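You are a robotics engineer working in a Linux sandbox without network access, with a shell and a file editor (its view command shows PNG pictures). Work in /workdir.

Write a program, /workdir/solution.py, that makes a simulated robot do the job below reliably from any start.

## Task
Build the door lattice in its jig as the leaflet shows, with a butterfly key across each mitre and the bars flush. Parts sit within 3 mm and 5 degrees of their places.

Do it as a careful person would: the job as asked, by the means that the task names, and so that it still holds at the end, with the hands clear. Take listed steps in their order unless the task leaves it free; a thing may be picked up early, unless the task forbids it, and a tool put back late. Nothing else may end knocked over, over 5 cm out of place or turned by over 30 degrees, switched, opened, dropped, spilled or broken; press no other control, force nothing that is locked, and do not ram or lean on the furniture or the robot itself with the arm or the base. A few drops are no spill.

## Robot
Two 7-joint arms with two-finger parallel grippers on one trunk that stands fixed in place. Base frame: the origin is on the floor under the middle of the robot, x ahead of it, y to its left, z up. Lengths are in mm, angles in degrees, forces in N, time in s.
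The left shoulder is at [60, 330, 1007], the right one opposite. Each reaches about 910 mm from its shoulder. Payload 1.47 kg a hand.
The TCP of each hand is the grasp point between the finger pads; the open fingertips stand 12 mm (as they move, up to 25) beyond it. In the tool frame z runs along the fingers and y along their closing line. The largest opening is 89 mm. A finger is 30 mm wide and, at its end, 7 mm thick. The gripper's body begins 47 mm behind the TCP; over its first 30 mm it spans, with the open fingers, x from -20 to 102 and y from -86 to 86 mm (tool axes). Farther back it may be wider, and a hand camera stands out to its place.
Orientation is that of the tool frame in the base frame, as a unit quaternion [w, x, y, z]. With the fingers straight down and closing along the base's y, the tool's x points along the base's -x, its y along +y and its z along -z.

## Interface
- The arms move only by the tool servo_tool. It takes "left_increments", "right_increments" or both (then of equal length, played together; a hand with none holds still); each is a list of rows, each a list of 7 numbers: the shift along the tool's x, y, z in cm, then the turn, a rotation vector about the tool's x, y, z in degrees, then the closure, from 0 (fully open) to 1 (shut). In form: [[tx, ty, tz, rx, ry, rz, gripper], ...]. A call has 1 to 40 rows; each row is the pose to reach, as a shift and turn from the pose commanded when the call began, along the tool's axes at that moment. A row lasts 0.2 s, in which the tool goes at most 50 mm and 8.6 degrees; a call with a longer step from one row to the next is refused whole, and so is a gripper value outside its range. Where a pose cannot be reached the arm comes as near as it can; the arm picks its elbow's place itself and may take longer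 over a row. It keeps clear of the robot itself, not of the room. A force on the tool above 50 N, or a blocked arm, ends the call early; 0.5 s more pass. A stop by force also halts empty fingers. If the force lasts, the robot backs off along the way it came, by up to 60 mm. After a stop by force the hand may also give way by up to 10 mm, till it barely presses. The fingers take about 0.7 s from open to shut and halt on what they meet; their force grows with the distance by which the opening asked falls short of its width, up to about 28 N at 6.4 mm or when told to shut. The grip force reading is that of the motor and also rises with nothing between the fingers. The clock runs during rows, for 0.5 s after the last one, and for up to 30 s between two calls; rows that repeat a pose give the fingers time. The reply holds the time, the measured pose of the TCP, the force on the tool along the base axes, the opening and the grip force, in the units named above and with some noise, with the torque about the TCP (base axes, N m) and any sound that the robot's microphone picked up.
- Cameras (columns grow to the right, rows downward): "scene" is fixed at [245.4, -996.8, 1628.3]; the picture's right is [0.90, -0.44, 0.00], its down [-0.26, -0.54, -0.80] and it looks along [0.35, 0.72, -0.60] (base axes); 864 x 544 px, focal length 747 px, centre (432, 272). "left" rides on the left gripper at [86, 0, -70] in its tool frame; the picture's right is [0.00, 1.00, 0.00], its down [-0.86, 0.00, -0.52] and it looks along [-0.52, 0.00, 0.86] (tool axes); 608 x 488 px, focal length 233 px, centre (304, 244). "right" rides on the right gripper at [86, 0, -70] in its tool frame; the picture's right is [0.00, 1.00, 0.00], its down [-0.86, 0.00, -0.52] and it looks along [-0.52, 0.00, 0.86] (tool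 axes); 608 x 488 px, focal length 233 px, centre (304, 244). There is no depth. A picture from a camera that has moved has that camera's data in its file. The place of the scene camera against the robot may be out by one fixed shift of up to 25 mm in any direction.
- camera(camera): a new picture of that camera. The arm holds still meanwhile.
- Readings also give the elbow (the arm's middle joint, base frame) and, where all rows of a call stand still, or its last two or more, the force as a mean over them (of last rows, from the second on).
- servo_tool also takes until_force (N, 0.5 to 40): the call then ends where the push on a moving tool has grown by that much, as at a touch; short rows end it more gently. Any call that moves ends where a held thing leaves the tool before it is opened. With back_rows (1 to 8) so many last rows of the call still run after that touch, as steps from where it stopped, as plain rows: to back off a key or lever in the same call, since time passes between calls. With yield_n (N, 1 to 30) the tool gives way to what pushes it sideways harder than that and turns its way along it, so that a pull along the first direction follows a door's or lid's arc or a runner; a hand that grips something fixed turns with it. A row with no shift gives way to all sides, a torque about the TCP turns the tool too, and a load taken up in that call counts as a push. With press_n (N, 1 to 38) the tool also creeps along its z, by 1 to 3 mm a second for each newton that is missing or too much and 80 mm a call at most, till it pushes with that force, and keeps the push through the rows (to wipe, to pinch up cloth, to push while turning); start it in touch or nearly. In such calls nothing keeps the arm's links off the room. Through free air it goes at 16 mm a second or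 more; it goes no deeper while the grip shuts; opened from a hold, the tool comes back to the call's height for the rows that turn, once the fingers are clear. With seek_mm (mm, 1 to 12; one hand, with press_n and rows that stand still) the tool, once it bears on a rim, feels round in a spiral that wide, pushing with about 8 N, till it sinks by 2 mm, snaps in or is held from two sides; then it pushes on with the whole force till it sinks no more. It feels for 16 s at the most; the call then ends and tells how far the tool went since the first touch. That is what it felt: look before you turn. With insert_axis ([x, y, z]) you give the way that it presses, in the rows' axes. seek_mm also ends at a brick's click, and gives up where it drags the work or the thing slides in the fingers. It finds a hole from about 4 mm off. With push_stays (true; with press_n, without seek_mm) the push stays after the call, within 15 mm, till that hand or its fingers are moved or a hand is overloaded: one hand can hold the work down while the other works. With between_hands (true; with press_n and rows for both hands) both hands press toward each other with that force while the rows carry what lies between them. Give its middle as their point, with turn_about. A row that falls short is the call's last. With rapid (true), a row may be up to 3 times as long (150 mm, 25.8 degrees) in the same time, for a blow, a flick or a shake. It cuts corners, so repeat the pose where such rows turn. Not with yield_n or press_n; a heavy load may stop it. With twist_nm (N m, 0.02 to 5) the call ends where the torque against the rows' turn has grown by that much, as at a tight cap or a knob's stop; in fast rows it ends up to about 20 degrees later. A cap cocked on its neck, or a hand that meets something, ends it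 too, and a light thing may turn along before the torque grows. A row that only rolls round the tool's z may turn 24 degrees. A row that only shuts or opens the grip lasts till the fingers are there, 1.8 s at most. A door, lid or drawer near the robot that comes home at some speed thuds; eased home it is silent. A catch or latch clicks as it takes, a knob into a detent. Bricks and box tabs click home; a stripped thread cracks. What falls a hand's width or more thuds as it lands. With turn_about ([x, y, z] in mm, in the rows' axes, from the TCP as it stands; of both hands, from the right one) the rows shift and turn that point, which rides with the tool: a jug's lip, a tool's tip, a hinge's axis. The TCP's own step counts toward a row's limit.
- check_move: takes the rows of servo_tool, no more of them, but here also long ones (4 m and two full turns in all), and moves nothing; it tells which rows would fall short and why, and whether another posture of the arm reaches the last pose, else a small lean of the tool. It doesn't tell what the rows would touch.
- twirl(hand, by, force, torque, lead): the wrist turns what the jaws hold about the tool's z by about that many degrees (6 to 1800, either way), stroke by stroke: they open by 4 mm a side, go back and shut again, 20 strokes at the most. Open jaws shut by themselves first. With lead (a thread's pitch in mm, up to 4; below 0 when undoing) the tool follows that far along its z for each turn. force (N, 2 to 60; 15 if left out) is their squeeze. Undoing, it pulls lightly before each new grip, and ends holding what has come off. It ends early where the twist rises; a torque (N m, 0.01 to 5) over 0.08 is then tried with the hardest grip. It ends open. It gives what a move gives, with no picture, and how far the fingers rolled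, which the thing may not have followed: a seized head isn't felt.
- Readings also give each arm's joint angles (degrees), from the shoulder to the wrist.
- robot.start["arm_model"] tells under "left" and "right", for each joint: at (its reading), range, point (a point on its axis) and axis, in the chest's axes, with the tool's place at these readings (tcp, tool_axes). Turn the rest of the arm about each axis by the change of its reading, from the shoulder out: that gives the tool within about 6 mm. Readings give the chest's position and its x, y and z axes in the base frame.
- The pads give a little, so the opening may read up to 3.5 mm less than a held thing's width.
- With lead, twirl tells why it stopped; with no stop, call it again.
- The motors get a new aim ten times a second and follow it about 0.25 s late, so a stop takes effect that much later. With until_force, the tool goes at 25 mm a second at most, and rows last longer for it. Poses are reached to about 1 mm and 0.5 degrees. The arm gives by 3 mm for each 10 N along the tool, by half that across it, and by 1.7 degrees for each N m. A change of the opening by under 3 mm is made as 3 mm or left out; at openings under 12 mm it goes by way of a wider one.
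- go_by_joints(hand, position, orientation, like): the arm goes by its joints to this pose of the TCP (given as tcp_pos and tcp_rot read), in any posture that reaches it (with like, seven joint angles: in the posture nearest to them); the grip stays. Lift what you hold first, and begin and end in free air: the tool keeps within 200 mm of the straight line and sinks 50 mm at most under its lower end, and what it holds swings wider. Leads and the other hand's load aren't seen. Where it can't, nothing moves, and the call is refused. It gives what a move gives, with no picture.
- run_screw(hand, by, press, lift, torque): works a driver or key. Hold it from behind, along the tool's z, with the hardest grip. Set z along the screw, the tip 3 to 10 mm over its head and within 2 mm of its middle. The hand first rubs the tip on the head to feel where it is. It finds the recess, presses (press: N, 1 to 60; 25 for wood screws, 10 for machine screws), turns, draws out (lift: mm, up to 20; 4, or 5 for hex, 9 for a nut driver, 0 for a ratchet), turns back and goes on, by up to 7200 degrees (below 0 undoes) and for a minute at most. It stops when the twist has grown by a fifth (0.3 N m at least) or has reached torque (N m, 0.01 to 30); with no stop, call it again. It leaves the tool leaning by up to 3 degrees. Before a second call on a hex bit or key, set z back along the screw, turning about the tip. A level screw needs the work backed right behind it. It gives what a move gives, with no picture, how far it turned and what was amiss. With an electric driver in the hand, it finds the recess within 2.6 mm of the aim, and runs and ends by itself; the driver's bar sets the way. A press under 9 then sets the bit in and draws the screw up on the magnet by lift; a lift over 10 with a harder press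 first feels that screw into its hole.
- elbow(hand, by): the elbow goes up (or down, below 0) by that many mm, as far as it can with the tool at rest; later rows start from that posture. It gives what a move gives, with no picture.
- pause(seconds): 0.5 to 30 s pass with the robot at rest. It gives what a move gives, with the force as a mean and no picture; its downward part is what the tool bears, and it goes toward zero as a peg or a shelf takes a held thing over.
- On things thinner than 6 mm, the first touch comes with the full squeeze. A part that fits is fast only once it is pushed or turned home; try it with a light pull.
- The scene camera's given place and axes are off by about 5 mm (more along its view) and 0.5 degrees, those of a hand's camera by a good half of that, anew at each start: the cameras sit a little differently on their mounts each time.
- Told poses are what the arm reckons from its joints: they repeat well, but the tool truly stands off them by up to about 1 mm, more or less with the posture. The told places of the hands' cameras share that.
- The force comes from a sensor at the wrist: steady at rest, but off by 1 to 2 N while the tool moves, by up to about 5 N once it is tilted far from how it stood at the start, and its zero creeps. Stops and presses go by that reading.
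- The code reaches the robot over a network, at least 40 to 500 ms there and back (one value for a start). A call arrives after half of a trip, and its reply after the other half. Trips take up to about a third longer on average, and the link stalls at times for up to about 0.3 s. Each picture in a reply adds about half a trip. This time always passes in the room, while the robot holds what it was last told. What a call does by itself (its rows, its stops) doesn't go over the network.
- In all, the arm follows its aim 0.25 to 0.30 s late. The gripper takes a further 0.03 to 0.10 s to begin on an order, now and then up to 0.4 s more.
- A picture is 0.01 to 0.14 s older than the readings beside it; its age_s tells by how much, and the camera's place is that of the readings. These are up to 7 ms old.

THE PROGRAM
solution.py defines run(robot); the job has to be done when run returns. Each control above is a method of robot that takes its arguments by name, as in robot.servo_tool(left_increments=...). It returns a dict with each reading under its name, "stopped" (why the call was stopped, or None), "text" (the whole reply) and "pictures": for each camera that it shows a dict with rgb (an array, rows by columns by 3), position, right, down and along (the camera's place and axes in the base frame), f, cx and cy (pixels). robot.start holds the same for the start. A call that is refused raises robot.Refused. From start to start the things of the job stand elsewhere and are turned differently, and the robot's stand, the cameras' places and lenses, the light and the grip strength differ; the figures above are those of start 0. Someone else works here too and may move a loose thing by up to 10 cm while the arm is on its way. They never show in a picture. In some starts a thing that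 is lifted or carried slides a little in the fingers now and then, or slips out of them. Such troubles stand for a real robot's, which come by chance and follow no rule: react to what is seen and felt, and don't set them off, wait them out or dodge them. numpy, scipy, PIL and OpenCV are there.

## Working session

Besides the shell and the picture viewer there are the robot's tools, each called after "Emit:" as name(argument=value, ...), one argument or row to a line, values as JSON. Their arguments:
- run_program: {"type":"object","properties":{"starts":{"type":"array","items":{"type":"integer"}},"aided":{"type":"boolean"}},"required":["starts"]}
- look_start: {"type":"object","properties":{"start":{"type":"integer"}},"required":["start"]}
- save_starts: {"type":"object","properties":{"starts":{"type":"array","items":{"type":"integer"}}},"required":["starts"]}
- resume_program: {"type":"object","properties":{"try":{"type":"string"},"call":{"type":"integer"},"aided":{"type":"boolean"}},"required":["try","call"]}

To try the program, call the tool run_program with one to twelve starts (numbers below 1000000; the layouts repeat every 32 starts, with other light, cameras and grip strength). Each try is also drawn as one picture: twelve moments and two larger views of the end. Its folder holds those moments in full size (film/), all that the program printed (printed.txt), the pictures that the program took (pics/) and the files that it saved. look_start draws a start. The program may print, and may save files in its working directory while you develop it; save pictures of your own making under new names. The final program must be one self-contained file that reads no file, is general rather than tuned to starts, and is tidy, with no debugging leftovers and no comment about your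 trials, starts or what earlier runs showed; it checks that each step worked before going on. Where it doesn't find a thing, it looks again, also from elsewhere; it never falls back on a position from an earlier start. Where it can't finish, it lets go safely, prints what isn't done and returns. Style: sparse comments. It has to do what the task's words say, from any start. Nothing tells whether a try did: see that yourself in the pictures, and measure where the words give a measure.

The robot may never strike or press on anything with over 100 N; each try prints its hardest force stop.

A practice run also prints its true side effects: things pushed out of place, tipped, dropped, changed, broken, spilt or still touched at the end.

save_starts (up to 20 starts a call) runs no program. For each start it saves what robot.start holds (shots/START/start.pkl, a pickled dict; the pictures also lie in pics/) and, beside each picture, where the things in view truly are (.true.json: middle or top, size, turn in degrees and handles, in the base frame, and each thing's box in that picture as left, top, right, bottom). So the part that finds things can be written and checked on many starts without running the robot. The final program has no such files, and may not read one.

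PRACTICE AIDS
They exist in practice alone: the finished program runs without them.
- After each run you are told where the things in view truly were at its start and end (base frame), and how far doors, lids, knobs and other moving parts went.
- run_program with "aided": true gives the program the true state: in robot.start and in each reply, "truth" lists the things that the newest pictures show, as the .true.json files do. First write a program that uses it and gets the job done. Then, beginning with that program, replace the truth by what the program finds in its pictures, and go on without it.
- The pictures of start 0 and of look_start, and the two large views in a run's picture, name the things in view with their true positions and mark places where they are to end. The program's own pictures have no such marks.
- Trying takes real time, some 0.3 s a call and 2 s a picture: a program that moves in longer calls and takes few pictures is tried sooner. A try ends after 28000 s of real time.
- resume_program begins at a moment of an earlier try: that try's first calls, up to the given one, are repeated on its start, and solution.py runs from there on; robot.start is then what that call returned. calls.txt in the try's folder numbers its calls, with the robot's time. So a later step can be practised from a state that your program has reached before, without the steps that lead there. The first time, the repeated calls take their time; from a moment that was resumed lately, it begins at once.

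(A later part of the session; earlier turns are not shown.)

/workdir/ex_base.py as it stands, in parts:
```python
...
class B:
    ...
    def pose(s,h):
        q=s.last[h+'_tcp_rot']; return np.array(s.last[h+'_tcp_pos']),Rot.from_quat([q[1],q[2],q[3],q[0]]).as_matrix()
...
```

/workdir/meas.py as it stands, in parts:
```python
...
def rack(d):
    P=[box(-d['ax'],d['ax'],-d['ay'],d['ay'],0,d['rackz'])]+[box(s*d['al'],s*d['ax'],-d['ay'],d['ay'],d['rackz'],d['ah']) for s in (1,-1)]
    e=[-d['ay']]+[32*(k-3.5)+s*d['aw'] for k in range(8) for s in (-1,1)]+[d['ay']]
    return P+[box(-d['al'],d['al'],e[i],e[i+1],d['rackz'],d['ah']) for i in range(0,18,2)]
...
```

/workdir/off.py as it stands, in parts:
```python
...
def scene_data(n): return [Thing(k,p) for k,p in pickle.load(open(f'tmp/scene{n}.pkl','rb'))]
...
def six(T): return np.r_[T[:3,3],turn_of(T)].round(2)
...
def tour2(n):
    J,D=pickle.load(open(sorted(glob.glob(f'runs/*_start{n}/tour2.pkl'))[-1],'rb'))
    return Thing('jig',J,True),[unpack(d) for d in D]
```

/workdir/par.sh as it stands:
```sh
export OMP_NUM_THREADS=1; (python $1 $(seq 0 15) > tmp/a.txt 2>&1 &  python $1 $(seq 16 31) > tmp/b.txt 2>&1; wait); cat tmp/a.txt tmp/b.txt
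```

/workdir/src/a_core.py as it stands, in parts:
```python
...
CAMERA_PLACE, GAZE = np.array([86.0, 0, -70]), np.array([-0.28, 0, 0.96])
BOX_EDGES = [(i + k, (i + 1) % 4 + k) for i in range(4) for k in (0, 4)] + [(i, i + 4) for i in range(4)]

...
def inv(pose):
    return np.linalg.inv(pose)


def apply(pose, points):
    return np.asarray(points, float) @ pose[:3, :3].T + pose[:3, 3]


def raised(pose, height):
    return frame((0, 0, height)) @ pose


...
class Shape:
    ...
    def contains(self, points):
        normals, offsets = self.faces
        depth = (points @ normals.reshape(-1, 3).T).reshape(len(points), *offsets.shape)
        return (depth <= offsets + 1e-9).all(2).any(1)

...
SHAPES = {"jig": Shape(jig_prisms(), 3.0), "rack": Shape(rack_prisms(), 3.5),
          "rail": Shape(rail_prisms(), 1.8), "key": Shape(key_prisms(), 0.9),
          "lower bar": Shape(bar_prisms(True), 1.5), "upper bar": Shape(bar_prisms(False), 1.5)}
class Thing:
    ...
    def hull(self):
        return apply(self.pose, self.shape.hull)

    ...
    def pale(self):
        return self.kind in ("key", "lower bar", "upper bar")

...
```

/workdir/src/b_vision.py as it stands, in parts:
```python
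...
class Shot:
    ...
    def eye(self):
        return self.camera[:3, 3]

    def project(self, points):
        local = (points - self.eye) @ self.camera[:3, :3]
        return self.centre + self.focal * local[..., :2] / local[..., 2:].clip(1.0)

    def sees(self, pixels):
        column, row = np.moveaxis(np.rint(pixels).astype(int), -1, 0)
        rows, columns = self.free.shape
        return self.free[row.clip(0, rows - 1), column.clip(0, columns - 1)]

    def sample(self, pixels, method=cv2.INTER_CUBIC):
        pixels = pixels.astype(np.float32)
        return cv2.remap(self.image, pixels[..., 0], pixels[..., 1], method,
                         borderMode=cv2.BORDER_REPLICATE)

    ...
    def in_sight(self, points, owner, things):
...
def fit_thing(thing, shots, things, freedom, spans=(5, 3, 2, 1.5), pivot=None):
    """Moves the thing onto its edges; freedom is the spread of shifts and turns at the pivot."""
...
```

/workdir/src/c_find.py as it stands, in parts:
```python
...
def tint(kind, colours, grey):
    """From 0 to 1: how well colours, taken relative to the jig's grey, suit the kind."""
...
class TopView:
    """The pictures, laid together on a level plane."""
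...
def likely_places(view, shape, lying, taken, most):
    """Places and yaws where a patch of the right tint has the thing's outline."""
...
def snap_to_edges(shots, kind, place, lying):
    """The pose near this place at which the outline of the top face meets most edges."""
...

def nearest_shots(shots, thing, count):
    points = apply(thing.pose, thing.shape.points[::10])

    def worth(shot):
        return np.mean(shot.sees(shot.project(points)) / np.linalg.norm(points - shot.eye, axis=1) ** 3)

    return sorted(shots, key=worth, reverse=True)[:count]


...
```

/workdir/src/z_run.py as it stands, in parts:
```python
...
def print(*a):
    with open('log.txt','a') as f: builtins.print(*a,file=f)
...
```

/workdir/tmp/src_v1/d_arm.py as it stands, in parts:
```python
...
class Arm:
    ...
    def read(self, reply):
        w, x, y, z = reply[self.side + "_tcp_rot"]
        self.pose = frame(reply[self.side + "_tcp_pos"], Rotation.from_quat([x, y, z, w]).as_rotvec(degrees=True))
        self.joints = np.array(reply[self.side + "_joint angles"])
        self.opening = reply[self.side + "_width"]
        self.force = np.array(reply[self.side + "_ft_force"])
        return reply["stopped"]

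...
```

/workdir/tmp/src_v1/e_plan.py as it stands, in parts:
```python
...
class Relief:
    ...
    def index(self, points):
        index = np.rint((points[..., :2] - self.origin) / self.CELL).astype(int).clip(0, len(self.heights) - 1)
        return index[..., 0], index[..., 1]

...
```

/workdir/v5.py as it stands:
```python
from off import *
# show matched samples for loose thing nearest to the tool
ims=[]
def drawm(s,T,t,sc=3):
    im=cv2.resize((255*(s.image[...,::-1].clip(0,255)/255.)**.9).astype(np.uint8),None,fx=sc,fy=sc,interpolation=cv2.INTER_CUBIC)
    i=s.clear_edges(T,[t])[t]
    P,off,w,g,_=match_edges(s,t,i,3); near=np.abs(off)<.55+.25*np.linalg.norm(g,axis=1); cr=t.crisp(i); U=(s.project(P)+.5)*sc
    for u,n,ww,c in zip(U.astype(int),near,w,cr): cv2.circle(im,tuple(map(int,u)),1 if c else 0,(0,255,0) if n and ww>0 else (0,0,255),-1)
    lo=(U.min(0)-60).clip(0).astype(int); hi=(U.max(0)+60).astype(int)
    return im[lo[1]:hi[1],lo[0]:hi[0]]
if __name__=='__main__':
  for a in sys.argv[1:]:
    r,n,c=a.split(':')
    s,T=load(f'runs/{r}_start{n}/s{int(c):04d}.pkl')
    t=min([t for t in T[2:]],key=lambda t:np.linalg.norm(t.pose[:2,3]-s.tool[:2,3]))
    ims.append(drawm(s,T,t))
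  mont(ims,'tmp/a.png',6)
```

View /workdir/tmp/a.png

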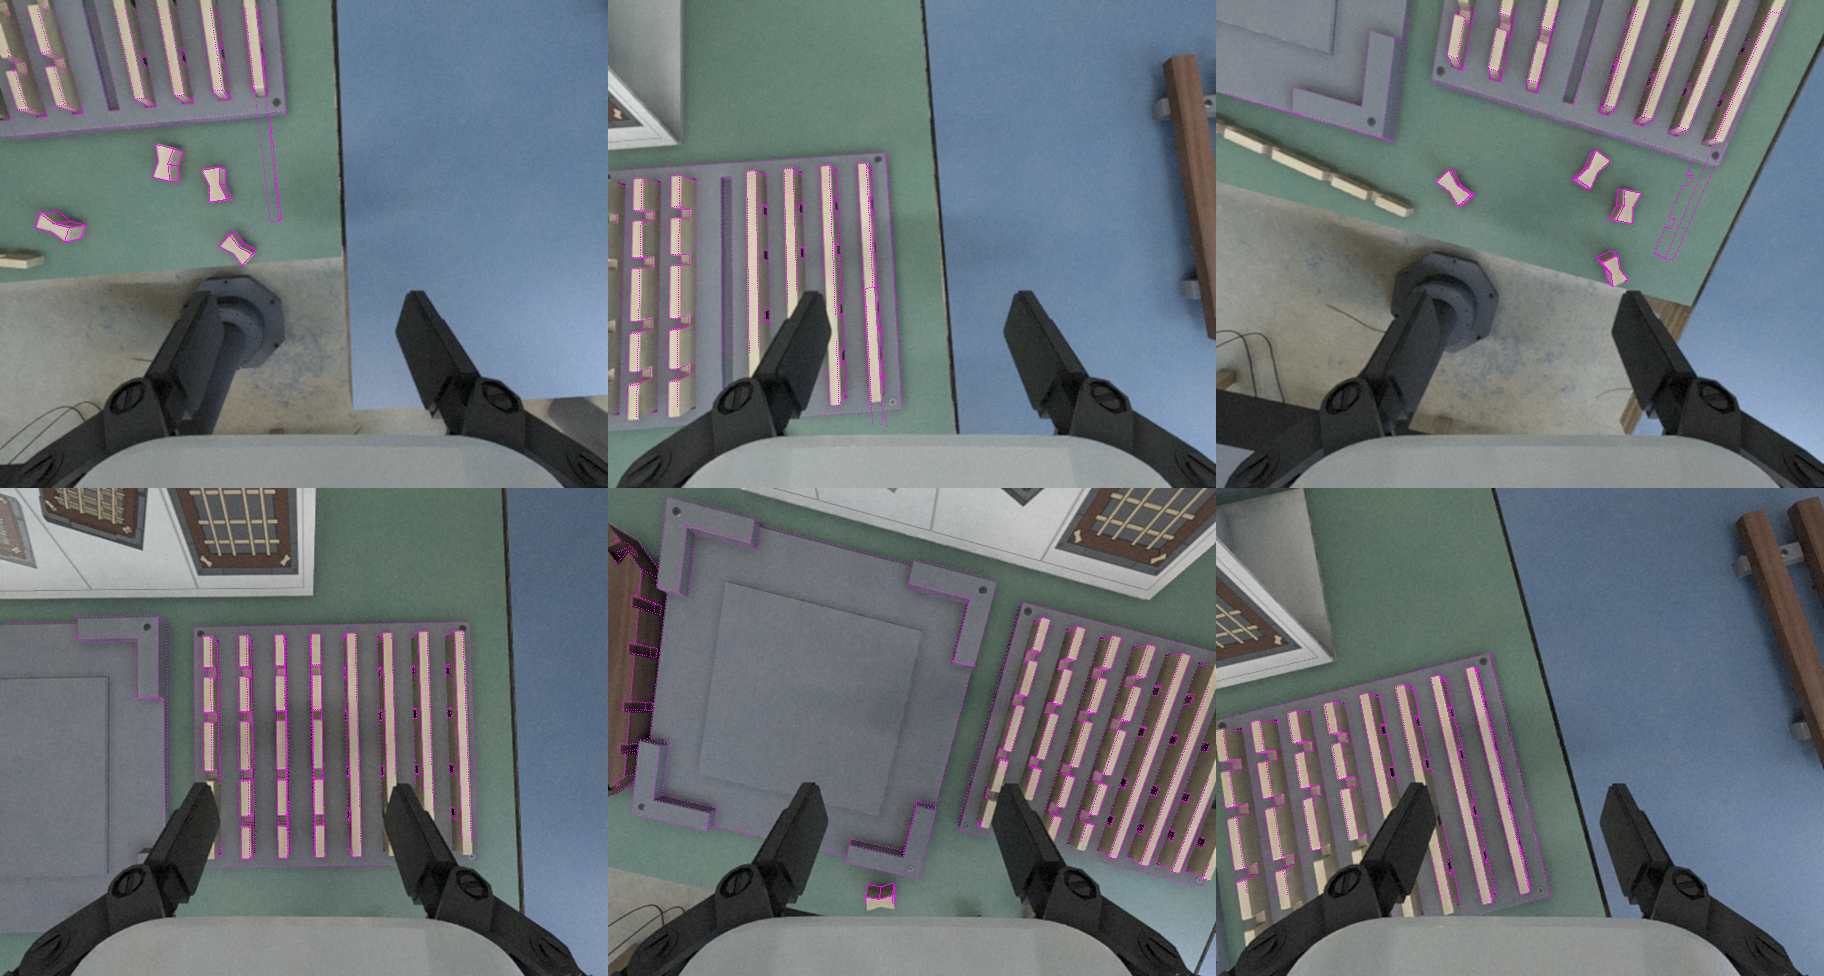

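```bash
cd /workdir && python - <<'E'
p='src/c_find.py'; s=open(p).read()
a=s.index("def nearest_shots")
s=s[:a]+'''def best_shots(shots, thing):
    """Up to three pictures that show most of the thing from nearest by, the best one first."""
    points = apply(thing.pose, thing.shape.points[::10])
    worth = {shot: np.mean(shot.sees(shot.project(points)) / np.linalg.norm(points - shot.eye, axis=1) ** 3)
             for shot in shots}
    ranked = sorted(shots, key=worth.get, reverse=True)[:3]
    return [shot for shot in ranked if worth[shot] >= 0.3 * worth[ranked[0]]]


def likeness(thing, shots, things, freedom, spans=(4, 3, 2, 1.5)):
    """Fits the thing; from 0 to 1, how well edges, colour and free room bear out that it is there."""
    shots, shape, up = best_shots(shots, thing), thing.shape, thing.up
    share = fit_thing(thing, shots, things, freedom, spans)
    others = [other for other in things if other is not thing]
    core = apply(thing.pose, shape.points - 3 * shape.outward)
    if any(other.shape.contains(apply(inv(other.pose), core)).mean() > 0.05 for other in others):
        return 0.0
    inset = shape.points - 3 * shape.outward * (up == 0)
    face = apply(thing.pose, inset[shape.points @ up > (shape.hull @ up).max() - 3.5])
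    pixels = shots[0].project(face[shots[0].in_sight(face, thing, others)])
    if len(pixels) < 0.3 * len(face):
        return 0.0
    thing.note = round(share, 2), round(float(tint(thing.kind, shots[0].sample(pixels[None]), shots[0].grey).mean()), 2)  # DBG
    return min(share, 0.4 + tint(thing.kind, shots[0].sample(pixels[None]), shots[0].grey).mean())


def candidates(kinds, shots, things, region, level, lying=np.eye(4), freedom=ON_LEVEL, most=14):
    """Likeness and pose of things of these like kinds, other than those known, at about this level."""
    shape, fixture = SHAPES[kinds[0]], kinds[0] in FIXTURES
    view = TopView(shots, kinds[0], *region, level + apply(lying, shape.hull)[:, 2].max(), 4.0 if fixture else 2.5)
    taken = [t for t in things if (fixture or t.kind not in FIXTURES) and t.hull[:, 2].max() > level + 3]
    for place in likely_places(view, shape, lying, taken, most):
        place = raised(place, level)
        near = best_shots(shots, Thing(kinds[0], place @ lying))
        options = []
        for kind in kinds:
            thing = Thing(kind, snap_to_edges(near if freedom is ON_LEVEL else near[:1], kind, place, lying))
            if freedom is not ON_LEVEL:
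                fit_thing(thing, near[:1], things, freedom, (6, 4, 3, 2))
                fit_thing(thing, near, things, freedom, (7, 5))
            share = likeness(thing, near, things, freedom)
            # The plain top of an upper bar fits a notched top too, but not the other way round.
            options.append((share + 0.25 * (kind == "lower bar" and share > 0.75), share, thing))
        for o in options: o[2].notes = [getattr(q[2], 'note', (0, 0)) for q in options]  # DBG
        yield max(options, key=lambda option: option[0])[1:]
'''
open(p,'w').write(s)
p='src/a_core.py'; s=open(p).read()
s=s.replace('''BOX_EDGES =''','''FIXTURES, BARS = ("jig", "rack"), ("lower bar", "upper bar")
BOX_EDGES =''')
s=s.replace('''self.kind in ("key", "lower bar", "upper bar")''','''self.kind in ("key", *BARS)''')
open(p,'w').write(s)
p='src/b_vision.py'; s=open(p).read()
s=s.replace('''0.835])
''','''0.835])
ON_LEVEL, NEAR_LEVEL, ANYHOW = (9, 9, 0.3, 0, 0, 9), (9, 9, 9, 0.5, 0.5, 9), (9, 9, 9, 9, 9, 9)
''')
open(p,'w').write(s)
E
cat > t1.py <<'E'
from off import *
def scene(n):
    jig,S=tour2(n+32); t=time.time(); J=jig.pose[:2,3]; z=jig.pose[2,3]
    T=[jig]; B=(J+(60,0),(305,600))
    def add(kinds,upto,reg,lv,thr=.7,most=14):
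        if len(T)>=upto: return
        for sh,th in candidates(kinds,S,T,reg,lv,most=most):
            if sh>thr: T.append(th)
            elif sh>.35: print('  rej',th.kind,th.notes,th.pose[:3,3])
            if len(T)==upto: break
    add(['rack'],2,B,z,.5); add(['rail'],6,B,z); add(BARS,14,(T[1].pose[:2,3],(115,130)),z+5,most=8); add(BARS,14,B,z); add(['key'],18,B,z)
    return S,T,time.time()-t
if __name__=='__main__':
  for n in map(int,sys.argv[1:]):
    S,T,t=scene(n); pickle.dump([(t.kind,t.pose) for t in T],open(f'tmp/scene{n}.pkl','wb'))
    print(n,f'{t:.1f}s',len(T),' '.join(j.kind[:3]+'/'.join(str(int(100*v[0])) for v in j.notes)+(f'(c{j.note[1]})' if j.note[1]<.7 else '') for j in T[1:]))
E
sh par.sh t1.py
```

```text
0 4.4s 18 rac74 rai97 rai95 rai87 rai95 upp36/100 upp40/100 upp32/100 upp28/100 low80/93 low82/77 low78/75 low70/67 key75 key100 key96 key98
  rej key [(np.float64(0.36), 0.99)] [ 969.91 -189.34  739.98]
1 4.4s 18 rac73(c0.67) rai98 rai98 rai99 rai96 upp41/100 upp18/100 upp26/98 upp35/100 low75/73 low85/90 low96/88 low100/93 key73 key100 key100 key100
  rej key [(np.float64(0.68), 0.99)] [435.   201.12 739.77]
  rej key [(np.float64(0.47), 0.55)] [870.03 249.7  739.56]
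  rej key [(np.float64(0.38), 0.27)] [852.96 317.59 739.55]
  rej key [(np.float64(0.41), 0.4)] [861.92 255.13 739.55]
  rej key [(np.float64(0.57), 0.55)] [878.3  221.   739.55]
  rej key [(np.float64(0.68), 0.64)] [846.41 233.12 739.56]
  rej key [(np.float64(0.44), 0.55)] [851.62 217.33 739.56]
  rej key [(np.float64(0.45), 0.51)] [831.49 250.04 739.56]
2 4.5s 17 rac74 rai99 rai98 rai95 rai100 upp28/100 upp41/100 upp33/91 upp34/93 low96/95 low97/90 low100/88 low89/88 key100 key100 key98
3 3.8s 18 rac76 rai99 rai98 rai97 rai96 upp34/100 upp45/100 upp41/100 upp28/86 low94/96 low94/88 low100/91 low95/89 key100 key97 key100 key97
  rej upper bar [(np.float64(0.28), 1.0), (np.float64(0.5), 1.0)] [ 745.26 -386.35  744.46]
  rej upper bar [(np.float64(0.05), 0.7), (np.float64(0.44), 0.7)] [497.32 497.73 739.63]
  rej lower bar [(np.float64(0.49), 0.43), (np.float64(0.29), 0.32)] [ 496.65 -321.78  739.61]
  rej upper bar [(np.float64(0.33), 0.63), (np.float64(0.54), 0.66)] [497.47 612.93 739.64]
  rej key [(np.float64(0.65), 1.0)] [ 531.38 -339.73  739.69]
  rej key [(np.float64(0.65), 1.0)] [521.93 -45.41 739.73]
  rej key [(np.float64(0.39), 0.63)] [495.17 315.49 739.64]
  rej key [(np.float64(0.39), 0.67)] [494.92 443.47 739.65]
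4 7.5s 15 rac70(c0.68) rai97 rai99 rai96 rai96 upp36/100 upp26/100 upp41/100 upp59/81 low83/70 upp63/77 upp68/75 key72 key72
5 4.0s 18 rac75 rai97 rai99 rai97 rai93 upp43/100 upp35/100 upp51/100 upp52/100 low89/91 low90/85 low93/93 low100/92 key100 key100 key100 key100
  rej upper bar [(np.float64(0.39), 1.0), (np.float64(0.7), 1.0)] [ 745.58 -487.27  745.96]
  rej lower bar [(np.float64(0.36), 0.52), (np.float64(0.21), 0.35)] [498.45 431.48 740.64]
  rej upper bar [(np.float64(0.39), 0.59), (np.float64(0.45), 0.6)] [498.79  27.94 740.66]
  rej upper bar [(np.float64(0.26), 0.47), (np.float64(0.54), 0.48)] [498.94 164.54 740.65]
  rej lower bar [(np.float64(0.42), 0.38), (np.float64(0.35), 0.26)] [498.69 329.98 740.64]
  rej upper bar [(np.float64(0.35), 0.32), (np.float64(0.49), 0.32)] [ 498.07 -107.32  740.68]
  rej upper bar [(np.float64(0.35), 0.24), (np.float64(0.57), 0.24)] [ 498.03 -411.07  740.66]
  rej key [(np.float64(0.53), 0.95)] [ 542.08 -184.29  740.66]
6 6.8s 16 rac66(c0.66) rai99 rai95 rai97 rai98 upp32/100 upp42/84 upp38/88 low97/89 low75/69 low94/85 low82/79 key100 key100 key97
  rej upper bar [(np.float64(0.3), 0.99), (np.float64(0.6), 0.99)] [ 695.   -437.42  745.92]
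  rej upper bar [(np.float64(0.26), 0.99), (np.float64(0.67), 0.99)] [ 694.97 -342.06  746.18]
  rej lower bar [(np.float64(0.38), 0.8), (np.float64(0.23), 0.38)] [447.42 478.99 739.65]
  rej upper bar [(np.float64(0.28), 0.29), (np.float64(0.54), 0.73)] [447.09 324.92 739.63]
  rej lower bar [(np.float64(0.4), 0.39), (np.float64(0.36), 0.33)] [447.61 241.5  739.63]
  rej key [(np.float64(0.48), 0.87)] [445.84 563.28 739.63]
  rej key [(np.float64(0.54), 0.96)] [437.24 541.74 739.65]
  rej key [(np.float64(0.53), 0.68)] [437.21 467.37 739.66]
7 7.6s 16 rac65(c0.61) rai99 rai94 rai97 rai71 upp35/100 upp30/73 upp73/73 low78/75 low93/89 low95/87 key100 key79 key85 key99
  rej upper bar [(np.float64(0.22), 0.99), (np.float64(0.6), 0.99)] [ 694.79 -355.51  746.09]
  rej upper bar [(np.float64(0.19), 0.99), (np.float64(0.6), 0.99)] [ 694.77 -387.38  745.76]
  rej upper bar [(np.float64(0.29), 0.99), (np.float64(0.67), 0.99)] [ 694.74 -323.79  746.08]
  rej upper bar [(np.float64(0.17), 0.99), (np.float64(0.67), 0.99)] [ 694.81 -292.01  745.99]
  rej lower bar [(np.float64(0.64), 0.99), (np.float64(0.61), 0.88)] [ 695.62 -195.1   744.68]
  rej lower bar [(np.float64(0.69), 0.99), (np.float64(0.66), 0.86)] [ 695.63 -227.37  744.74]
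  rej upper bar [(np.float64(0.21), 0.45), (np.float64(0.45), 0.44)] [446.72  88.   739.73]
8 6.7s 12 rac57(c0.67) rai92 rai93 rai91 rai93 low78/73 low74/69 key89 key71 key96 key99
  rej upper bar [(np.float64(0.33), 0.87), (np.float64(0.36), 0.86)] [398.28 567.15 740.21]
  rej key [(np.float64(0.41), 0.98)] [395.17 662.12 740.21]
  rej key [(np.float64(0.48), 0.98)] [387.89 639.45 740.21]
  rej key [(np.float64(0.64), 1.0)] [455.92  25.57 740.6 ]
  rej key [(np.float64(0.67), 1.0)] [449.95 123.75 739.61]
  rej key [(np.float64(0.36), 0.32)] [ 388.54 -335.51  740.2 ]
  rej key [(np.float64(0.44), 0.72)] [388.62 545.67 740.24]
  rej key [(np.float64(0.4), 0.86)] [388.24 618.48 740.21]
  rej key [(np.float64(0.42), 0.49)] [387.81 375.68 740.21]
  rej key [(np.float64(0.52), 0.94)] [388.24 652.55 740.2 ]
  rej key [(np.float64(0.47), 0.52)] [388.11 514.41 740.17]
9 4.6s 17 rac73 rai87 rai75 rai73 rai95 upp39/100 upp43/100 upp32/100 upp33/100 low84/88 low88/95 low84/87 low98/87 key100 key98 key100
  rej upper bar [(np.float64(0.33), 1.0), (np.float64(0.67), 1.0)] [ 694.91 -271.78  746.21]
  rej upper bar [(np.float64(0.34), 1.0), (np.float64(0.62), 1.0)] [ 695.57 -303.53  746.22]
  rej upper bar [(np.float64(0.21), 1.0), (np.float64(0.6), 0.99)] [ 694.59 -335.3   746.17]
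  rej upper bar [(np.float64(0.27), 0.83), (np.float64(0.38), 0.83)] [447.13 423.51 739.7 ]
  rej upper bar [(np.float64(0.29), 0.59), (np.float64(0.38), 0.57)] [447.21 129.35 739.69]
  rej upper bar [(np.float64(0.42), 0.56), (np.float64(0.58), 0.57)] [446.97   3.35 739.68]
  rej upper bar [(np.float64(0.38), 0.57), (np.float64(0.67), 0.59)] [ 446.79 -138.86  739.69]
  rej upper bar [(np.float64(0.45), 0.55), (np.float64(0.58), 0.58)] [ 446.88 -277.67  739.67]
  rej key [(np.float64(0.46), 0.7)] [445.86  86.61 739.79]
  rej key [(np.float64(0.37), 0.68)] [446.48 390.78 739.66]
10 6.9s 15 rac73 rai97 rai98 rai93 rai96 upp28/90 low92/89 low76/72 low85/77 low100/95 key98 key97 key100 key100
11 3.2s 18 rac72(c0.67) rai99 rai98 rai98 rai95 upp34/100 upp34/100 upp28/100 upp33/100 low96/95 low100/89 low90/91 low100/92 key100 key100 key100 key97
12 3.3s 18 rac70(c0.69) rai97 rai95 rai94 rai99 upp43/100 upp43/100 upp45/92 upp48/100 low87/73 low84/89 low86/79 low92/88 key100 key100 key100 key100
13 3.8s 18 rac66(c0.65) rai84 rai88 rai91 rai86 upp37/100 upp31/100 upp28/100 upp43/100 low100/91 low100/98 low100/88 low95/93 key100 key100 key97 key99
14 3.6s 18 rac80 rai97 rai96 rai94 rai98 upp36/100 upp33/100 upp28/98 upp42/100 low96/88 low93/91 low100/92 low93/85 key100 key100 key99 key100
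15 3.7s 18 rac69 rai90 rai97 rai96 rai95 upp52/100 upp61/100 upp48/100 upp56/100 low93/96 low95/88 low92/90 low80/83 key100 key100 key100 key99
  rej rack [(np.float64(0.49), 0.64)] [ 745.91 -275.35  740.65]
  rej upper bar [(np.float64(0.16), 1.0), (np.float64(0.37), 0.74)] [ 748.04 -356.62  740.93]
  rej lower bar [(np.float64(0.54), 0.99), (np.float64(0.41), 0.73)] [ 746.16 -257.62  742.34]
  rej upper bar [(np.float64(0.47), 0.9), (np.float64(0.5), 0.84)] [ 748.61 -165.61  739.77]
  rej upper bar [(np.float64(0.35), 0.89), (np.float64(0.59), 0.71)] [ 755.99 -189.94  740.32]
  rej upper bar [(np.float64(0.41), 0.65), (np.float64(0.5), 0.64)] [497.18 526.55 740.88]
  rej key [(np.float64(0.4), 0.57)] [ 833.12 -355.52  740.79]
  rej key [(np.float64(0.36), 0.57)] [ 832.76 -321.66  740.82]
  rej key [(np.float64(0.45), 0.59)] [ 832.75 -388.04  740.86]
  rej key [(np.float64(0.39), 0.53)] [ 656.33 -355.79  740.89]
  rej key [(np.float64(0.41), 0.57)] [ 833.25 -288.98  740.81]
16 7.9s 9 rai99 rai96 rai98 rai98 key100 key100 key100 key99
17 3.7s 18 rac70(c0.68) rai97 rai95 rai96 rai98 upp42/100 upp42/100 upp52/100 upp57/100 low96/77 low98/90 low95/91 low97/87 key100 key100 key98 key96
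18 4.2s 18 rac75(c0.45) rai98 rai98 rai91 rai97 upp31/98 upp31/100 upp37/100 upp38/99 low96/96 low93/87 low96/85 low96/93 key98 key99 key100 key100
  rej upper bar [(np.float64(0.22), 1.0), (np.float64(0.7), 1.0)] [ 695.27 -437.54  745.  ]
  rej upper bar [(np.float64(0.31), 1.0), (np.float64(0.67), 1.0)] [ 695.59 -341.34  744.74]
  rej upper bar [(np.float64(0.22), 1.0), (np.float64(0.67), 1.0)] [ 695.26 -405.49  744.84]
  rej upper bar [(np.float64(0.32), 0.87), (np.float64(0.54), 0.85)] [447.38 471.89 740.02]
  rej upper bar [(np.float64(0.33), 0.62), (np.float64(0.45), 0.63)] [447.19 219.05 740.03]
  rej upper bar [(np.float64(0.32), 0.58), (np.float64(0.38), 0.58)] [447.08 -66.15 740.03]
  rej lower bar [(np.float64(0.36), 0.59), (np.float64(0.18), 0.59)] [447.37  59.85 739.89]
  rej key [(np.float64(0.46), 0.81)] [445.01 270.6  740.02]
  rej key [(np.float64(0.38), 0.49)] [ 439.13 -288.19  740.03]
  rej key [(np.float64(0.37), 0.39)] [439.91 391.17 740.  ]
19 7.3s 15 rac68(c0.66) rai98 rai95 rai93 rai100 upp25/100 low100/92 low86/84 low97/89 low91/87 key100 key94 key100 key100
20 4.2s 18 rac71(c0.67) rai99 rai96 rai99 rai100 upp23/100 upp45/100 upp40/100 upp33/100 low98/96 low96/89 low98/87 low93/89 key100 key98 key100 key97
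21 4.1s 18 rac73 rai97 rai97 rai97 rai93 upp31/89 upp31/100 upp25/90 upp32/88 low94/94 low97/90 low90/89 low100/89 key100 key93 key100 key100
22 4.2s 18 rac77 rai98 rai98 rai97 rai93 upp24/78 upp31/100 upp32/100 upp48/100 low98/96 low98/90 low97/86 low100/94 key100 key100 key100 key100
  rej rack [(np.float64(0.43), 0.71)] [ 696.19 -224.1   741.25]
  rej lower bar [(np.float64(0.62), 1.0), (np.float64(0.5), 0.91)] [ 555.87 -223.09  739.95]
  rej upper bar [(np.float64(0.19), 1.0), (np.float64(0.55), 0.92)] [ 708.78 -333.69  738.55]
  rej upper bar [(np.float64(0.19), 0.99), (np.float64(0.44), 0.93)] [ 684.84 -241.56  739.96]
  rej lower bar [(np.float64(0.51), 0.91), (np.float64(0.4), 0.84)] [ 695.21 -115.28  738.41]
  rej lower bar [(np.float64(0.4), 0.96), (np.float64(0.4), 0.85)] [ 694.92 -208.02  739.19]
  rej key [(np.float64(0.54), 0.98)] [ 471.18 -356.85  740.09]
  rej key [(np.float64(0.61), 0.96)] [ 700.66 -397.61  740.33]
  rej key [(np.float64(0.5), 0.99)] [ 488.09 -283.11  740.2 ]
  rej key [(np.float64(0.5), 0.88)] [496.33 -79.59 740.19]
  rej key [(np.float64(0.39), 0.92)] [ 567.02 -307.09  740.33]
  rej key [(np.float64(0.49), 0.67)] [ 540.38 -141.45  740.04]
  rej key [(np.float64(0.37), 0.48)] [ 653.57 -115.14  739.93]
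  rej key [(np.float64(0.35), 0.5)] [ 745.38 -177.55  740.05]
23 8.3s 5 rai86 rai93 rai98 rai72(c0.68)
24 4.1s 18 rac75 rai94 rai100 rai98 rai97 upp45/100 upp51/100 upp46/100 upp47/100 low95/94 low98/90 low94/91 low94/90 key97 key100 key100 key100
  rej rack [(np.float64(0.44), 0.72)] [ 647.56 -224.52  739.15]
  rej upper bar [(np.float64(0.24), 0.98), (np.float64(0.49), 0.93)] [439.91 116.85 740.4 ]
  rej upper bar [(np.float64(0.11), 1.0), (np.float64(0.38), 0.56)] [ 649.46 -308.2   739.89]
  rej lower bar [(np.float64(0.56), 1.0), (np.float64(0.17), 0.38)] [ 647.99 -176.51  743.2 ]
  rej lower bar [(np.float64(0.37), 0.78), (np.float64(0.22), 0.22)] [ 647.72 -143.49  739.98]
  rej lower bar [(np.float64(0.43), 0.99), (np.float64(0.3), 0.52)] [ 647.85 -208.35  742.04]
  rej lower bar [(np.float64(0.45), 0.76), (np.float64(0.4), 0.78)] [397.15 578.32 739.85]
  rej lower bar [(np.float64(0.39), 0.58), (np.float64(0.14), 0.55)] [396.96 480.39 739.85]
  rej key [(np.float64(0.6), 0.99)] [ 469.69 -160.31  739.51]
  rej key [(np.float64(0.46), 1.0)] [ 485.29 -283.71  739.37]
  rej key [(np.float64(0.41), 0.99)] [452.73 -18.85 739.73]
  rej key [(np.float64(0.52), 0.68)] [456.97  34.11 740.2 ]
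  rej key [(np.float64(0.42), 0.64)] [ 601.86 -207.98  739.9 ]
  rej key [(np.float64(0.38), 0.67)] [449.1   72.86 739.98]
25 7.1s 6 rai98 rai92 rai99 rai98 key78
26 4.0s 18 rac81 rai96 rai99 rai95 rai96 upp38/100 upp34/100 upp34/100 upp37/100 low89/89 low93/89 low72/68 low90/91 key100 key100 key100 key100
27 4.4s 18 rac78 rai99 rai94 rai95 rai97 upp30/100 upp23/100 upp26/75 upp35/100 low97/95 low98/93 low100/100 low97/93 key100 key100 key100 key100
28 3.9s 18 rac78(c0.68) rai97 rai90 rai94 rai96 upp52/100 upp43/100 upp52/100 upp50/100 low100/88 low77/90 low94/88 low81/93 key90 key88 key100 key99
  rej key [(np.float64(0.52), 1.0)] [535.56  52.38 739.43]
  rej key [(np.float64(0.62), 0.97)] [559.48 106.36 738.95]
  rej key [(np.float64(0.4), 0.56)] [486.9  564.2  739.22]
  rej key [(np.float64(0.44), 0.62)] [ 494.41 -308.33  739.25]
29 4.6s 16 rac74 rai90 rai74 rai86 rai90 upp34/100 upp39/100 upp39/100 upp33/100 low95/86 low95/85 low97/89 low92/83 key98 key99
  rej key [(np.float64(0.7), 0.97)] [528.93 -82.33 740.38]
  rej key [(np.float64(0.52), 0.47)] [487.82 605.36 740.28]
30 3.8s 17 rac74 rai96 rai96 rai98 rai96 upp46/100 upp31/100 upp24/89 upp38/100 low84/89 upp64/79 low80/73 upp73/79 key96 key80 key83
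31 3.7s 18 rac76 rai97 rai86 rai96 rai99 upp35/100 upp28/100 upp38/100 upp42/100 low92/91 low89/90 low94/97 low86/79 key100 key100 key100 key100
```

```bash
cd /workdir && python - <<'E'
p='src/c_find.py'; s=open(p).read()
a=s.index("def likeness"); b=s.index("def candidates")
s=s[:a]+'''def likeness(thing, shots, things):
    """Fits the thing on its level; from 0 to 1, how well edges, colour and free room bear it out."""
    shape, up, others = thing.shape, thing.up, [other for other in things if other is not thing]
    top = (shape.points - 3 * shape.outward * (up == 0))[shape.points @ up > (shape.hull @ up).max() - 3.5]
    shares, weights = [], []
    for shot in best_shots(shots, thing):
        seen = Thing(thing.kind, thing.pose)
        share = fit_thing(seen, [shot], others, ON_LEVEL)
        face = apply(seen.pose, top)
        face = face[shot.in_sight(face, seen, others)]
        if len(face) > 0.3 * len(top):
            thing.pose = thing.pose if shares else seen.pose
            colour = tint(thing.kind, shot.sample(shot.project(face[None])), shot.grey).mean()
            shares.append(min(share, 0.3 + colour) * (np.abs(seen.hull - thing.hull).max() < 6))
            weights.append((len(face) / np.linalg.norm(face.mean(0) - shot.eye)) ** 3)
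    core = apply(thing.pose, shape.points - 3 * shape.outward)
    thing.note = np.round(shares, 2)  # DBG
    if not shares or any(t.shape.contains(apply(inv(t.pose), core)).mean() > 0.05 for t in others):
        return 0.0
    return np.average(shares, weights=weights)


'''+s[b:]
s=s.replace("share = likeness(thing, near, things, freedom)","share = likeness(thing, near, things)")
s=s.replace("o[2].notes = [getattr(q[2], 'note', (0, 0)) for q in options]","o[2].notes = [q[1] for q in options]")
open(p,'w').write(s)
E
sed -i "s/print('  rej',th.kind,th.notes,th.pose\[:3,3\])/print('  rej',th.kind,np.round(th.notes,2),th.note,th.pose[:3,3])/; s/elif sh>.35/elif sh>.45/" t1.py
python - <<'E'
s=open('/workdir/t1.py').read()
s=s[:s.index("    print(n,f'{t")]+"    print(n,f'{t:.1f}s',len(T),' '.join(j.kind[:3]+'/'.join(str(int(100*v)) for v in j.notes)+(str(j.note) if j.note.min()<.7 and j.kind!='rack' else '') for j in T[1:]))\n"
open('/workdir/t1.py','w').write(s)
E
sh par.sh t1.py
```

```text
0 4.2s 18 rac71 rai98 rai98 rai97 rai94 upp27/100 upp19/100 upp40/100 upp26/100 low96/91 low96/91 low96/95 low99/88 key97 key100 key100 key97
  rej upper bar [0.34 0.53] [0.5 1. ] [ 695.42 -321.85  744.95]
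  rej upper bar [0.24 0.49] [0.48 0.5 ] [447.82 401.52 739.97]
  rej key [0.67] [0.67] [892.12  77.   739.98]
1 7.1s 17 rac75 rai98 rai99 rai98 rai97 upp32/100 upp22/98 upp19/100 low99/88 low92/91 low97/85 low100/89 key98 key100 key100 key100
2 3.7s 18 rac74 rai99 rai98 rai98 rai99 upp28/94 upp40/100 upp34/100 upp43/100 low98/97 low99/89 low98/88 low100/89 key100 key100 key100 key100
3 3.3s 18 rac75 rai99 rai98 rai98 rai98 upp38/100 upp42/100 upp34/100 upp21/97 low97/97 low100/92 low98/89 low96/87 key100 key98 key100 key97
4 3.7s 18 rac61 rai98 rai99 rai96 rai96 upp29/100 upp42/100 upp18/100 upp22/100 low100/89 low98/95 low97/85 low99/90 key100 key98 key100 key100
  rej upper bar [0.37 0.54] [0.5 1. ] [ 645.94 -340.43  745.65]
  rej upper bar [0.45 0.46] [0.5  0.33] [ 397.92 -356.88  740.7 ]
  rej lower bar [0.47 0.29] [0.52 0.37 0.43] [397.4  -83.21 740.68]
  rej upper bar [0.34 0.48] [0.48 0.48] [ 387.76 -240.31  740.72]
  rej upper bar [0.28 0.48] [0.5  0.58 0.25] [397.43  56.96 740.7 ]
  rej key [0.69] [0.69] [ 387.84 -332.26  740.69]
  rej key [0.55] [0.55] [ 387.74 -317.11  740.69]
5 7.7s 17 rac76 rai98 rai98 rai97 rai92 upp37/100 upp33/77 upp44/78 low92/97 low99/61 low100/88 low100/92 key100 key100 key100 key100
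  rej upper bar [0.47 0.62] [0.5  1.   0.88] [ 746.01 -391.85  745.63]
  rej upper bar [0.3  0.47] [0.54 0.25 0.49] [499.01 164.45 740.65]
  rej upper bar [0.35 0.57] [0.64 0.5  0.52] [ 497.69 -107.1   740.65]
  rej upper bar [0.42 0.58] [0.54 0.72 0.54] [ 497.96 -410.8   740.66]
  rej key [0.47] [0.5  0.39] [488.05 402.96 740.66]
6 7.4s 17 rac70 rai99 rai98 rai98 rai98 upp43/100 upp56/100 upp34/100 low96/76 low98/71 low74/61[0.68 0.83 1.  ] low94/87 key100 key100 key97 key100
7 4.1s 18 rac71 rai99 rai96 rai98 rai88 upp22/100 upp40/100 upp47/100 upp31/100 low97/86 low100/91 low98/98 low100/88 key100 key100 key99 key100
8 4.1s 18 rac68 rai99 rai98 rai97 rai91 upp36/100 upp29/100 upp41/100 upp29/100 low100/90 low99/92 low96/94 low95/86 key98 key100 key98 key99
  rej key [0.5] [0.5] [387.89 639.45 740.21]
  rej key [0.68] [1.   0.02 1.  ] [456.12  25.44 740.22]
  rej key [0.69] [1.   0.   0.97] [450.12 123.64 740.22]
  rej key [0.52] [0.52] [388.23 652.56 740.2 ]
  rej key [0.48] [0.48 0.48] [388.14 514.96 740.21]
9 5.6s 17 rac57 rai97 rai98 rai99 rai98 upp28/100 upp39/100 upp33/100 upp40/100 low99/98 low98/89 low100/88 low100/88 key100 key100 key100
10 5.0s 18 rac78 rai99 rai96 rai95 rai97 upp33/100 upp26/100 upp42/100 upp36/100 low100/90 low98/88 low97/98 low100/92 key100 key99 key100 key100
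11 4.4s 18 rac73 rai99 rai96 rai99 rai99 upp30/100 upp35/100 upp26/100 upp34/100 low98/98 low100/88 low98/89 low100/93 key100 key100 key100 key98
12 4.4s 18 rac76 rai95 rai96 rai98 rai99 upp42/100 upp32/100 upp40/100 upp45/100 low98/98 low98/90 low91/88 low93/87 key100 key100 key100 key100
13 4.7s 18 rac70 rai95 rai97 rai87 rai95 upp38/100 upp32/100 upp25/100 upp41/100 low99/90 low100/99 low100/88 low95/93 key100 key99 key96 key91[1.   0.98 0.64]
14 4.7s 18 rac82 rai97 rai99 rai94 rai97 upp37/100 upp30/100 upp28/100 upp40/100 low98/88 low100/92 low100/92 low97/86 key100 key98 key98 key98
15 4.4s 18 rac69 rai94 rai96 rai98 rai96 upp57/100 upp56/100 upp29/100 upp37/100 low95/89 low89/98 low100/91 low97/99 key100 key100 key100 key98
  rej upper bar [0.26 0.65] [0.57 1.  ] [ 746.35 -387.41  745.85]
  rej upper bar [0.21 0.56] [0.5 1. ] [ 746.36 -355.58  745.86]
16 7.1s 16 rac62 rai99 rai97 rai99 rai97 upp30/100 upp33/100 low100/73 low99/91 low96/85 low96/95 key100 key100 key100 key97
17 3.5s 18 rac69 rai98 rai98 rai98 rai99 upp49/100 upp46/100 upp58/100 upp57/100 low96/92 low99/90 low99/86 low98/90 key100 key100 key99 key97
18 4.1s 18 rac73 rai99 rai97 rai76[0.95 0.31 0.97] rai94 upp34/97 upp29/100 upp38/99 upp34/99 low98/98 low100/86 low99/89 low99/91 key97 key99 key100 key98
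19 3.1s 18 rac70 rai98 rai97 rai94 rai99 upp35/100 upp35/100 upp33/100 upp32/100 low100/93 low98/96 low92/91 low100/90 key100 key100 key100 key100
20 4.3s 18 rac72 rai97 rai97 rai98 rai99 upp27/100 upp42/100 upp40/100 upp33/100 low100/98 low100/88 low100/87 low95/89 key100 key99 key100 key100
21 4.3s 18 rac73 rai98 rai95 rai97 rai93 upp30/100 upp37/100 upp29/100 upp33/100 low100/92 low98/98 low96/86 low97/88 key100 key100 key100 key100
22 4.4s 18 rac77 rai98 rai99 rai99 rai94 upp31/100 upp29/100 upp45/100 upp34/100 low97/90 low100/98 low98/85 low100/94 key100 key100 key100 key100
23 4.1s 18 rac72 rai86 rai96 rai98 rai97 upp40/100 upp35/100 upp36/95 upp44/100 low98/90 low100/89 low100/99 low97/88 key100 key99 key100 key100
24 3.9s 18 rac77 rai97 rai99 rai99 rai99 upp52/100 upp61/100 upp43/100 upp47/100 low97/96 low98/90 low97/87 low95/89 key98 key100 key98 key100
25 4.4s 18 rac72 rai98 rai92 rai99 rai98 upp44/100 upp33/100 upp35/100 upp25/100 low96/89 low97/92 low97/92 low99/89 key98 key100 key99 key100
26 4.9s 18 rac85 rai97 rai99 rai99 rai96 upp37/100 upp40/100 upp33/100 upp36/100 low94/90 low97/91 low99/89 low98/87 key100 key100 key100 key99
  rej upper bar [0.19 0.56] [0.5  0.97] [ 654.87 -356.24  744.65]
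  rej upper bar [0.49 0.5 ] [0.5 0.5] [ 397.82 -339.69  739.65]
  rej upper bar [0.4  0.59] [0.6  0.56] [397.73 512.59 739.66]
  rej upper bar [0.36 0.58] [0.61 0.56] [397.7  428.56 739.65]
  rej key [0.48] [0.48] [ 387.58 -305.33  739.66]
  rej key [0.69] [0.69] [ 388.02 -293.87  739.65]
27 8.1s 17 rac79 rai99 rai98 rai98 rai95 upp29/100 upp19/100 upp33/100 low98/98 low98/92 low100/99 low100/88 key100 key100 key98 key100
  rej upper bar [0.34 0.56] [0.5 1. ] [ 746.6  -273.25  745.81]
  rej upper bar [0.33 0.63] [0.57 1.  ] [ 747.1  -338.09  745.82]
  rej upper bar [0.49 0.54] [0.63 0.25] [498.21 546.54 740.83]
  rej key [0.54] [0.54] [940.38 222.96 740.83]
  rej key [0.52] [0.52] [940.05 102.31 740.83]
28 8.5s 16 rac73 rai99 rai98 rai96 rai98 upp34/70[0.57 1.  ] upp41/100 low85/78 low95/66 low92/61 low80/80 key100 key97 key98 key99
29 4.7s 18 rac83 rai97 rai98 rai98 rai98 upp33/100 upp45/100 upp35/100 upp43/100 low99/88 low99/89 low100/93 low98/89 key98 key100 key100 key99
30 3.9s 18 rac77 rai94 rai98 rai99 rai95 upp31/100 upp28/100 upp38/100 upp44/100 low97/88 low96/97 low100/93 low100/88 key97 key98 key99 key95
31 4.7s 18 rac78 rai98 rai98 rai95 rai99 upp26/100 upp34/100 upp31/100 upp40/100 low100/89 low97/99 low97/90 low98/89 key100 key100 key100 key100
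```

```bash
cd /workdir && cat runs/017_start41/log.txt runs/019_start55/log.txt runs/019_start57/log.txt runs/018_start48/log.txt; cat > t6.py <<'E'
from v5 import *
for n in (9,23,25,16,28,1,3):
    jig,S=tour2(n+32); T=scene_data(n); rack=T[1]
    print('--',n, six(inv(jig.pose)@rack.pose))
    for k,s in enumerate(S):
        out=[]
        for f in T[:2]:
            t=Thing(f.kind,f.pose); sh=fit_thing(t,[s],[o for o in T if o is not f],(9,9,9,.01,.01,9),(6,4,3,2,1.5))
            out.append(f'{sh:.2f} {six(inv(f.pose)@t.pose)[[0,1,2,5]]}' if sh>.55 else '-')
        print(k,*[f'{o:40}' for o in out])
E
python t6.py
```

```text
mount 7 [ 1.69  2.25 -1.87 -0.57 -0.19  0.12  1.92 -0.19 -2.63  0.47] rms [0.83 0.82 1.01 0.9  1.06 0.61]
mount 7 [-1.38 -0.42  3.4  -0.11  0.25 -0.4  -1.24 -0.56 -0.37 -0.09] rms [0.57 1.28 2.07 2.02 1.24 0.69]
1
mount 7 [-1.07  2.24  0.88 -0.05  0.29 -0.03 -1.86  0.68  3.01  0.1 ] rms [1.6  2.48 0.92 1.46 2.78 1.08]
mount 7 [ 0.11  1.78 -1.11  0.28  0.09  0.1   0.87 -1.47 -1.48 -0.24] rms [0.58 0.71 0.72 0.78 1.53 0.32]
1
mount 7 [-1.27  1.95 -4.18  0.09 -0.27  0.13  1.58  0.78  1.07 -0.12] rms [3.12 1.69 1.65 2.46 1.59 0.91]
mount 7 [-0.15 -0.55 -1.52 -0.05  0.06 -0.1  -0.9  -0.71  0.77  0.17] rms [0.39 1.36 0.65 0.48 0.6  0.46]
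1
mount 7 [-0.14  2.85 -1.3   0.2  -0.13 -0.1   4.44 -0.64  7.63  0.1 ] rms [1.48 2.08 1.08 0.59 0.64 0.47]
mount 7 [-0.08 -3.2  -7.36  0.07 -0.   -0.08 -0.4   0.65  1.05 -0.03] rms [1.1  1.33 2.03 0.64 0.79 0.47]
1
-- 9 [  26.23 -304.42   -0.28   -0.      0.      0.1 ]
0 0.99 [0.92 1.06 0.33 0.13]               1.00 [0.38 0.53 0.32 0.  ]              
1 0.96 [0.65 1.14 0.54 0.14]               0.93 [ 0.13  0.64  0.71 -0.02]          
2 -                                        0.98 [-0.22 -0.11  1.21 -0.04]          
3 -                                        -                                       
4 0.99 [0.53 0.27 0.61 0.12]               0.93 [-0.01 -0.08  0.92  0.01]          
5 0.99 [1.5  0.37 0.36 0.09]               1.00 [ 0.66 -0.21  0.71 -0.06]          
6 0.98 [0.2  0.29 0.2  0.  ]               -                                       
7 0.98 [-0.07  0.42 -0.75 -0.08]           -                                       
8 -                                        -                                       
9 -                                        -                                       
10 0.98 [ 0.11 -0.72  0.1  -0.08]           -                                       
11 0.98 [-0.12  0.33  0.06  0.01]           1.00 [ 0.   -0.66  0.15 -0.06]          
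-- 23 [  23.8  -303.75    0.24   -0.     -0.      0.31]
0 0.98 [-1.53  2.2   1.35  0.31]           1.00 [ 1.34  1.43  1.58 -0.03]          
1 1.00 [-2.7   2.36  1.09  0.31]           0.92 [0.11 1.18 1.67 0.  ]              
2 -                                        1.00 [-1.16  0.78  0.86  0.01]          
3 -                                        0.96 [-1.35 -0.19  1.1   0.11]          
4 0.98 [-3.01  1.08  1.3   0.38]           -                                       
5 0.99 [-1.56  1.06  1.24  0.33]           0.99 [ 0.94  0.27  1.66 -0.1 ]          
6 0.99 [0.26 0.66 0.27 0.  ]               -                                       
7 1.00 [ 0.83  0.48  0.15 -0.06]           -                                       
8 -                                        -                                       
9 -                                        -                                       
10 0.97 [ 1.69 -0.85 -1.47 -0.1 ]           -                                       
11 0.98 [0.54 0.12 0.15 0.  ]               1.00 [ 2.12 -1.16 -0.   -0.29]          
-- 25 [  26.81 -304.88   -0.42    0.     -0.     -0.27]
0 0.97 [ 1.09  0.27 -0.16 -0.23]           1.00 [-2.06 -0.03 -0.6   0.02]          
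1 0.98 [ 2.29  0.44  0.05 -0.24]           0.99 [-0.51  0.37 -0.6  -0.03]          
2 -                                        0.99 [-0.24 -0.92  1.77 -0.05]          
3 -                                        0.96 [ 0.15 -1.58  1.23  0.12]          
4 0.97 [ 3.14 -0.16  0.2  -0.24]           0.79 [-0.01 -0.04  0.81  0.01]          
5 0.97 [ 1.53  0.99  0.08 -0.26]           0.99 [-1.47  0.41 -0.38  0.03]          
6 0.98 [-0.41 -0.07 -0.03 -0.01]           -                                       
7 1.00 [-0.71 -0.58 -0.16 -0.06]           -                                       
8 1.00 [ 0.04 -0.46 -0.63  0.06]           -                                       
9 -                                        -                                       
10 0.97 [-0.75  0.1   0.68 -0.04]           -                                       
11 0.99 [-0.26 -0.42  0.1   0.01]           1.00 [-0.92  1.23  2.07  0.28]          
-- 16 [  25.86 -304.19   -0.75    0.      0.      0.21]
0 0.98 [ 0.37 -0.55 -0.85  0.05]           1.00 [-0.31 -1.22 -0.01 -0.16]          
1 0.98 [ 0.46 -0.61 -1.35  0.04]           0.85 [-0.1  -1.59 -0.56 -0.19]          
2 -                                        0.93 [-0.63 -1.78  0.49 -0.17]          
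3 -                                        -                                       
4 0.99 [-0.18  0.56 -0.48  0.21]           0.92 [ 0.03 -0.03 -0.71 -0.  ]          
5 0.99 [ 0.75 -0.94 -1.03  0.06]           0.66 [ 1.86 -2.7  -3.46 -0.18]          
6 0.98 [-0.44 -0.03 -0.52  0.02]           -                                       
7 1.00 [-0.56 -0.39 -1.17 -0.01]           -                                       
8 -                                        -                                       
9 -                                        -                                       
10 0.98 [-0.02  0.26 -0.86  0.06]           -                                       
11 0.99 [-0.31  0.39 -0.21  0.05]           0.99 [ 0.85  2.6   2.91 -0.08]          
-- 28 [  24.66 -304.87   -0.64   -0.      0.     -0.09]
0 0.99 [-0.25  0.04 -1.56 -0.11]           0.98 [-0.58  0.05 -0.42 -0.04]          
1 0.98 [-0.2   0.53 -1.59 -0.04]           0.98 [-0.33 -0.09 -0.33 -0.02]          
2 -                                        0.72 [ 1.08  2.59 -4.75 -0.03]          
3 -                                        0.89 [-0.28 -0.46 -0.38  0.09]          
4 0.99 [ 0.12  0.06 -1.27 -0.06]           0.94 [ 0.02  0.   -1.08  0.  ]          
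5 0.99 [ 0.06 -0.15 -1.23 -0.1 ]           0.86 [-0.45  0.01 -0.09 -0.04]          
6 0.98 [0.13 0.43 0.16 0.03]               -                                       
7 1.00 [0.56 0.46 0.09 0.01]               -                                       
8 -                                        -                                       
9 -                                        -                                       
10 1.00 [1.1  1.07 1.43 0.06]               -                                       
11 0.99 [ 0.31 -0.01  0.31  0.01]           1.00 [ 1.49 -0.81  0.56  0.18]          
-- 1 [  24.4  -303.54   -0.6    -0.      0.      0.06]
0 1.00 [-1.26  1.04 -0.56  0.11]           0.98 [-0.11 -0.18  0.37  0.06]          
1 1.00 [-0.74  1.21 -0.25  0.05]           0.97 [ 0.19 -0.18  0.68  0.05]          
2 -                                        0.90 [ 0.21  0.08  0.96 -0.03]          
3 -                                        0.88 [ 0.41  0.75 -0.28  0.  ]          
4 0.97 [-0.63  1.75 -1.16  0.08]           0.94 [ 0.01 -0.06 -0.32 -0.01]          
5 0.98 [-0.88  0.65 -0.63  0.02]           0.91 [-0.28 -0.52  0.32 -0.01]          
6 0.97 [ 0.08  0.13  0.39 -0.02]           -                                       
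7 0.98 [-0.15  0.04 -0.03 -0.01]           -                                       
8 -                                        -                                       
9 -                                        -                                       
10 1.00 [ 0.1   0.04  0.24 -0.  ]           -                                       
11 0.98 [0.15 0.04 0.01 0.01]               1.00 [-0.   -1.71  0.45  0.01]          
-- 3 [  25.07 -304.1    -0.05    0.     -0.     -0.04]
0 0.98 [-0.2   0.88  0.43  0.03]           1.00 [-0.26  0.09  0.7   0.06]          
1 0.96 [-0.09  1.06  0.23 -0.03]           1.00 [-0.19  0.09  0.57  0.05]          
2 -                                        1.00 [ 0.01 -0.35  1.11  0.05]          
3 -                                        0.99 [ 0.02 -0.4   1.09  0.11]          
4 1.00 [ 0.29  0.72  0.74 -0.06]           0.98 [-0.02  0.    0.9  -0.01]          
5 0.99 [-0.13  0.8   0.62 -0.  ]           0.99 [-0.33 -0.11  0.63 -0.02]          
6 0.98 [-0.2  -0.02  0.17 -0.03]           -                                       
7 1.00 [-0.1  -0.31 -0.35 -0.03]           -                                       
8 -                                        -                                       
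9 -                                        -                                       
10 0.98 [-0.13  0.43  0.18 -0.02]           -                                       
11 0.98 [ 0.11 -0.08  0.14  0.  ]           1.00 [ 1.3   2.04  2.73 -0.03]          
```

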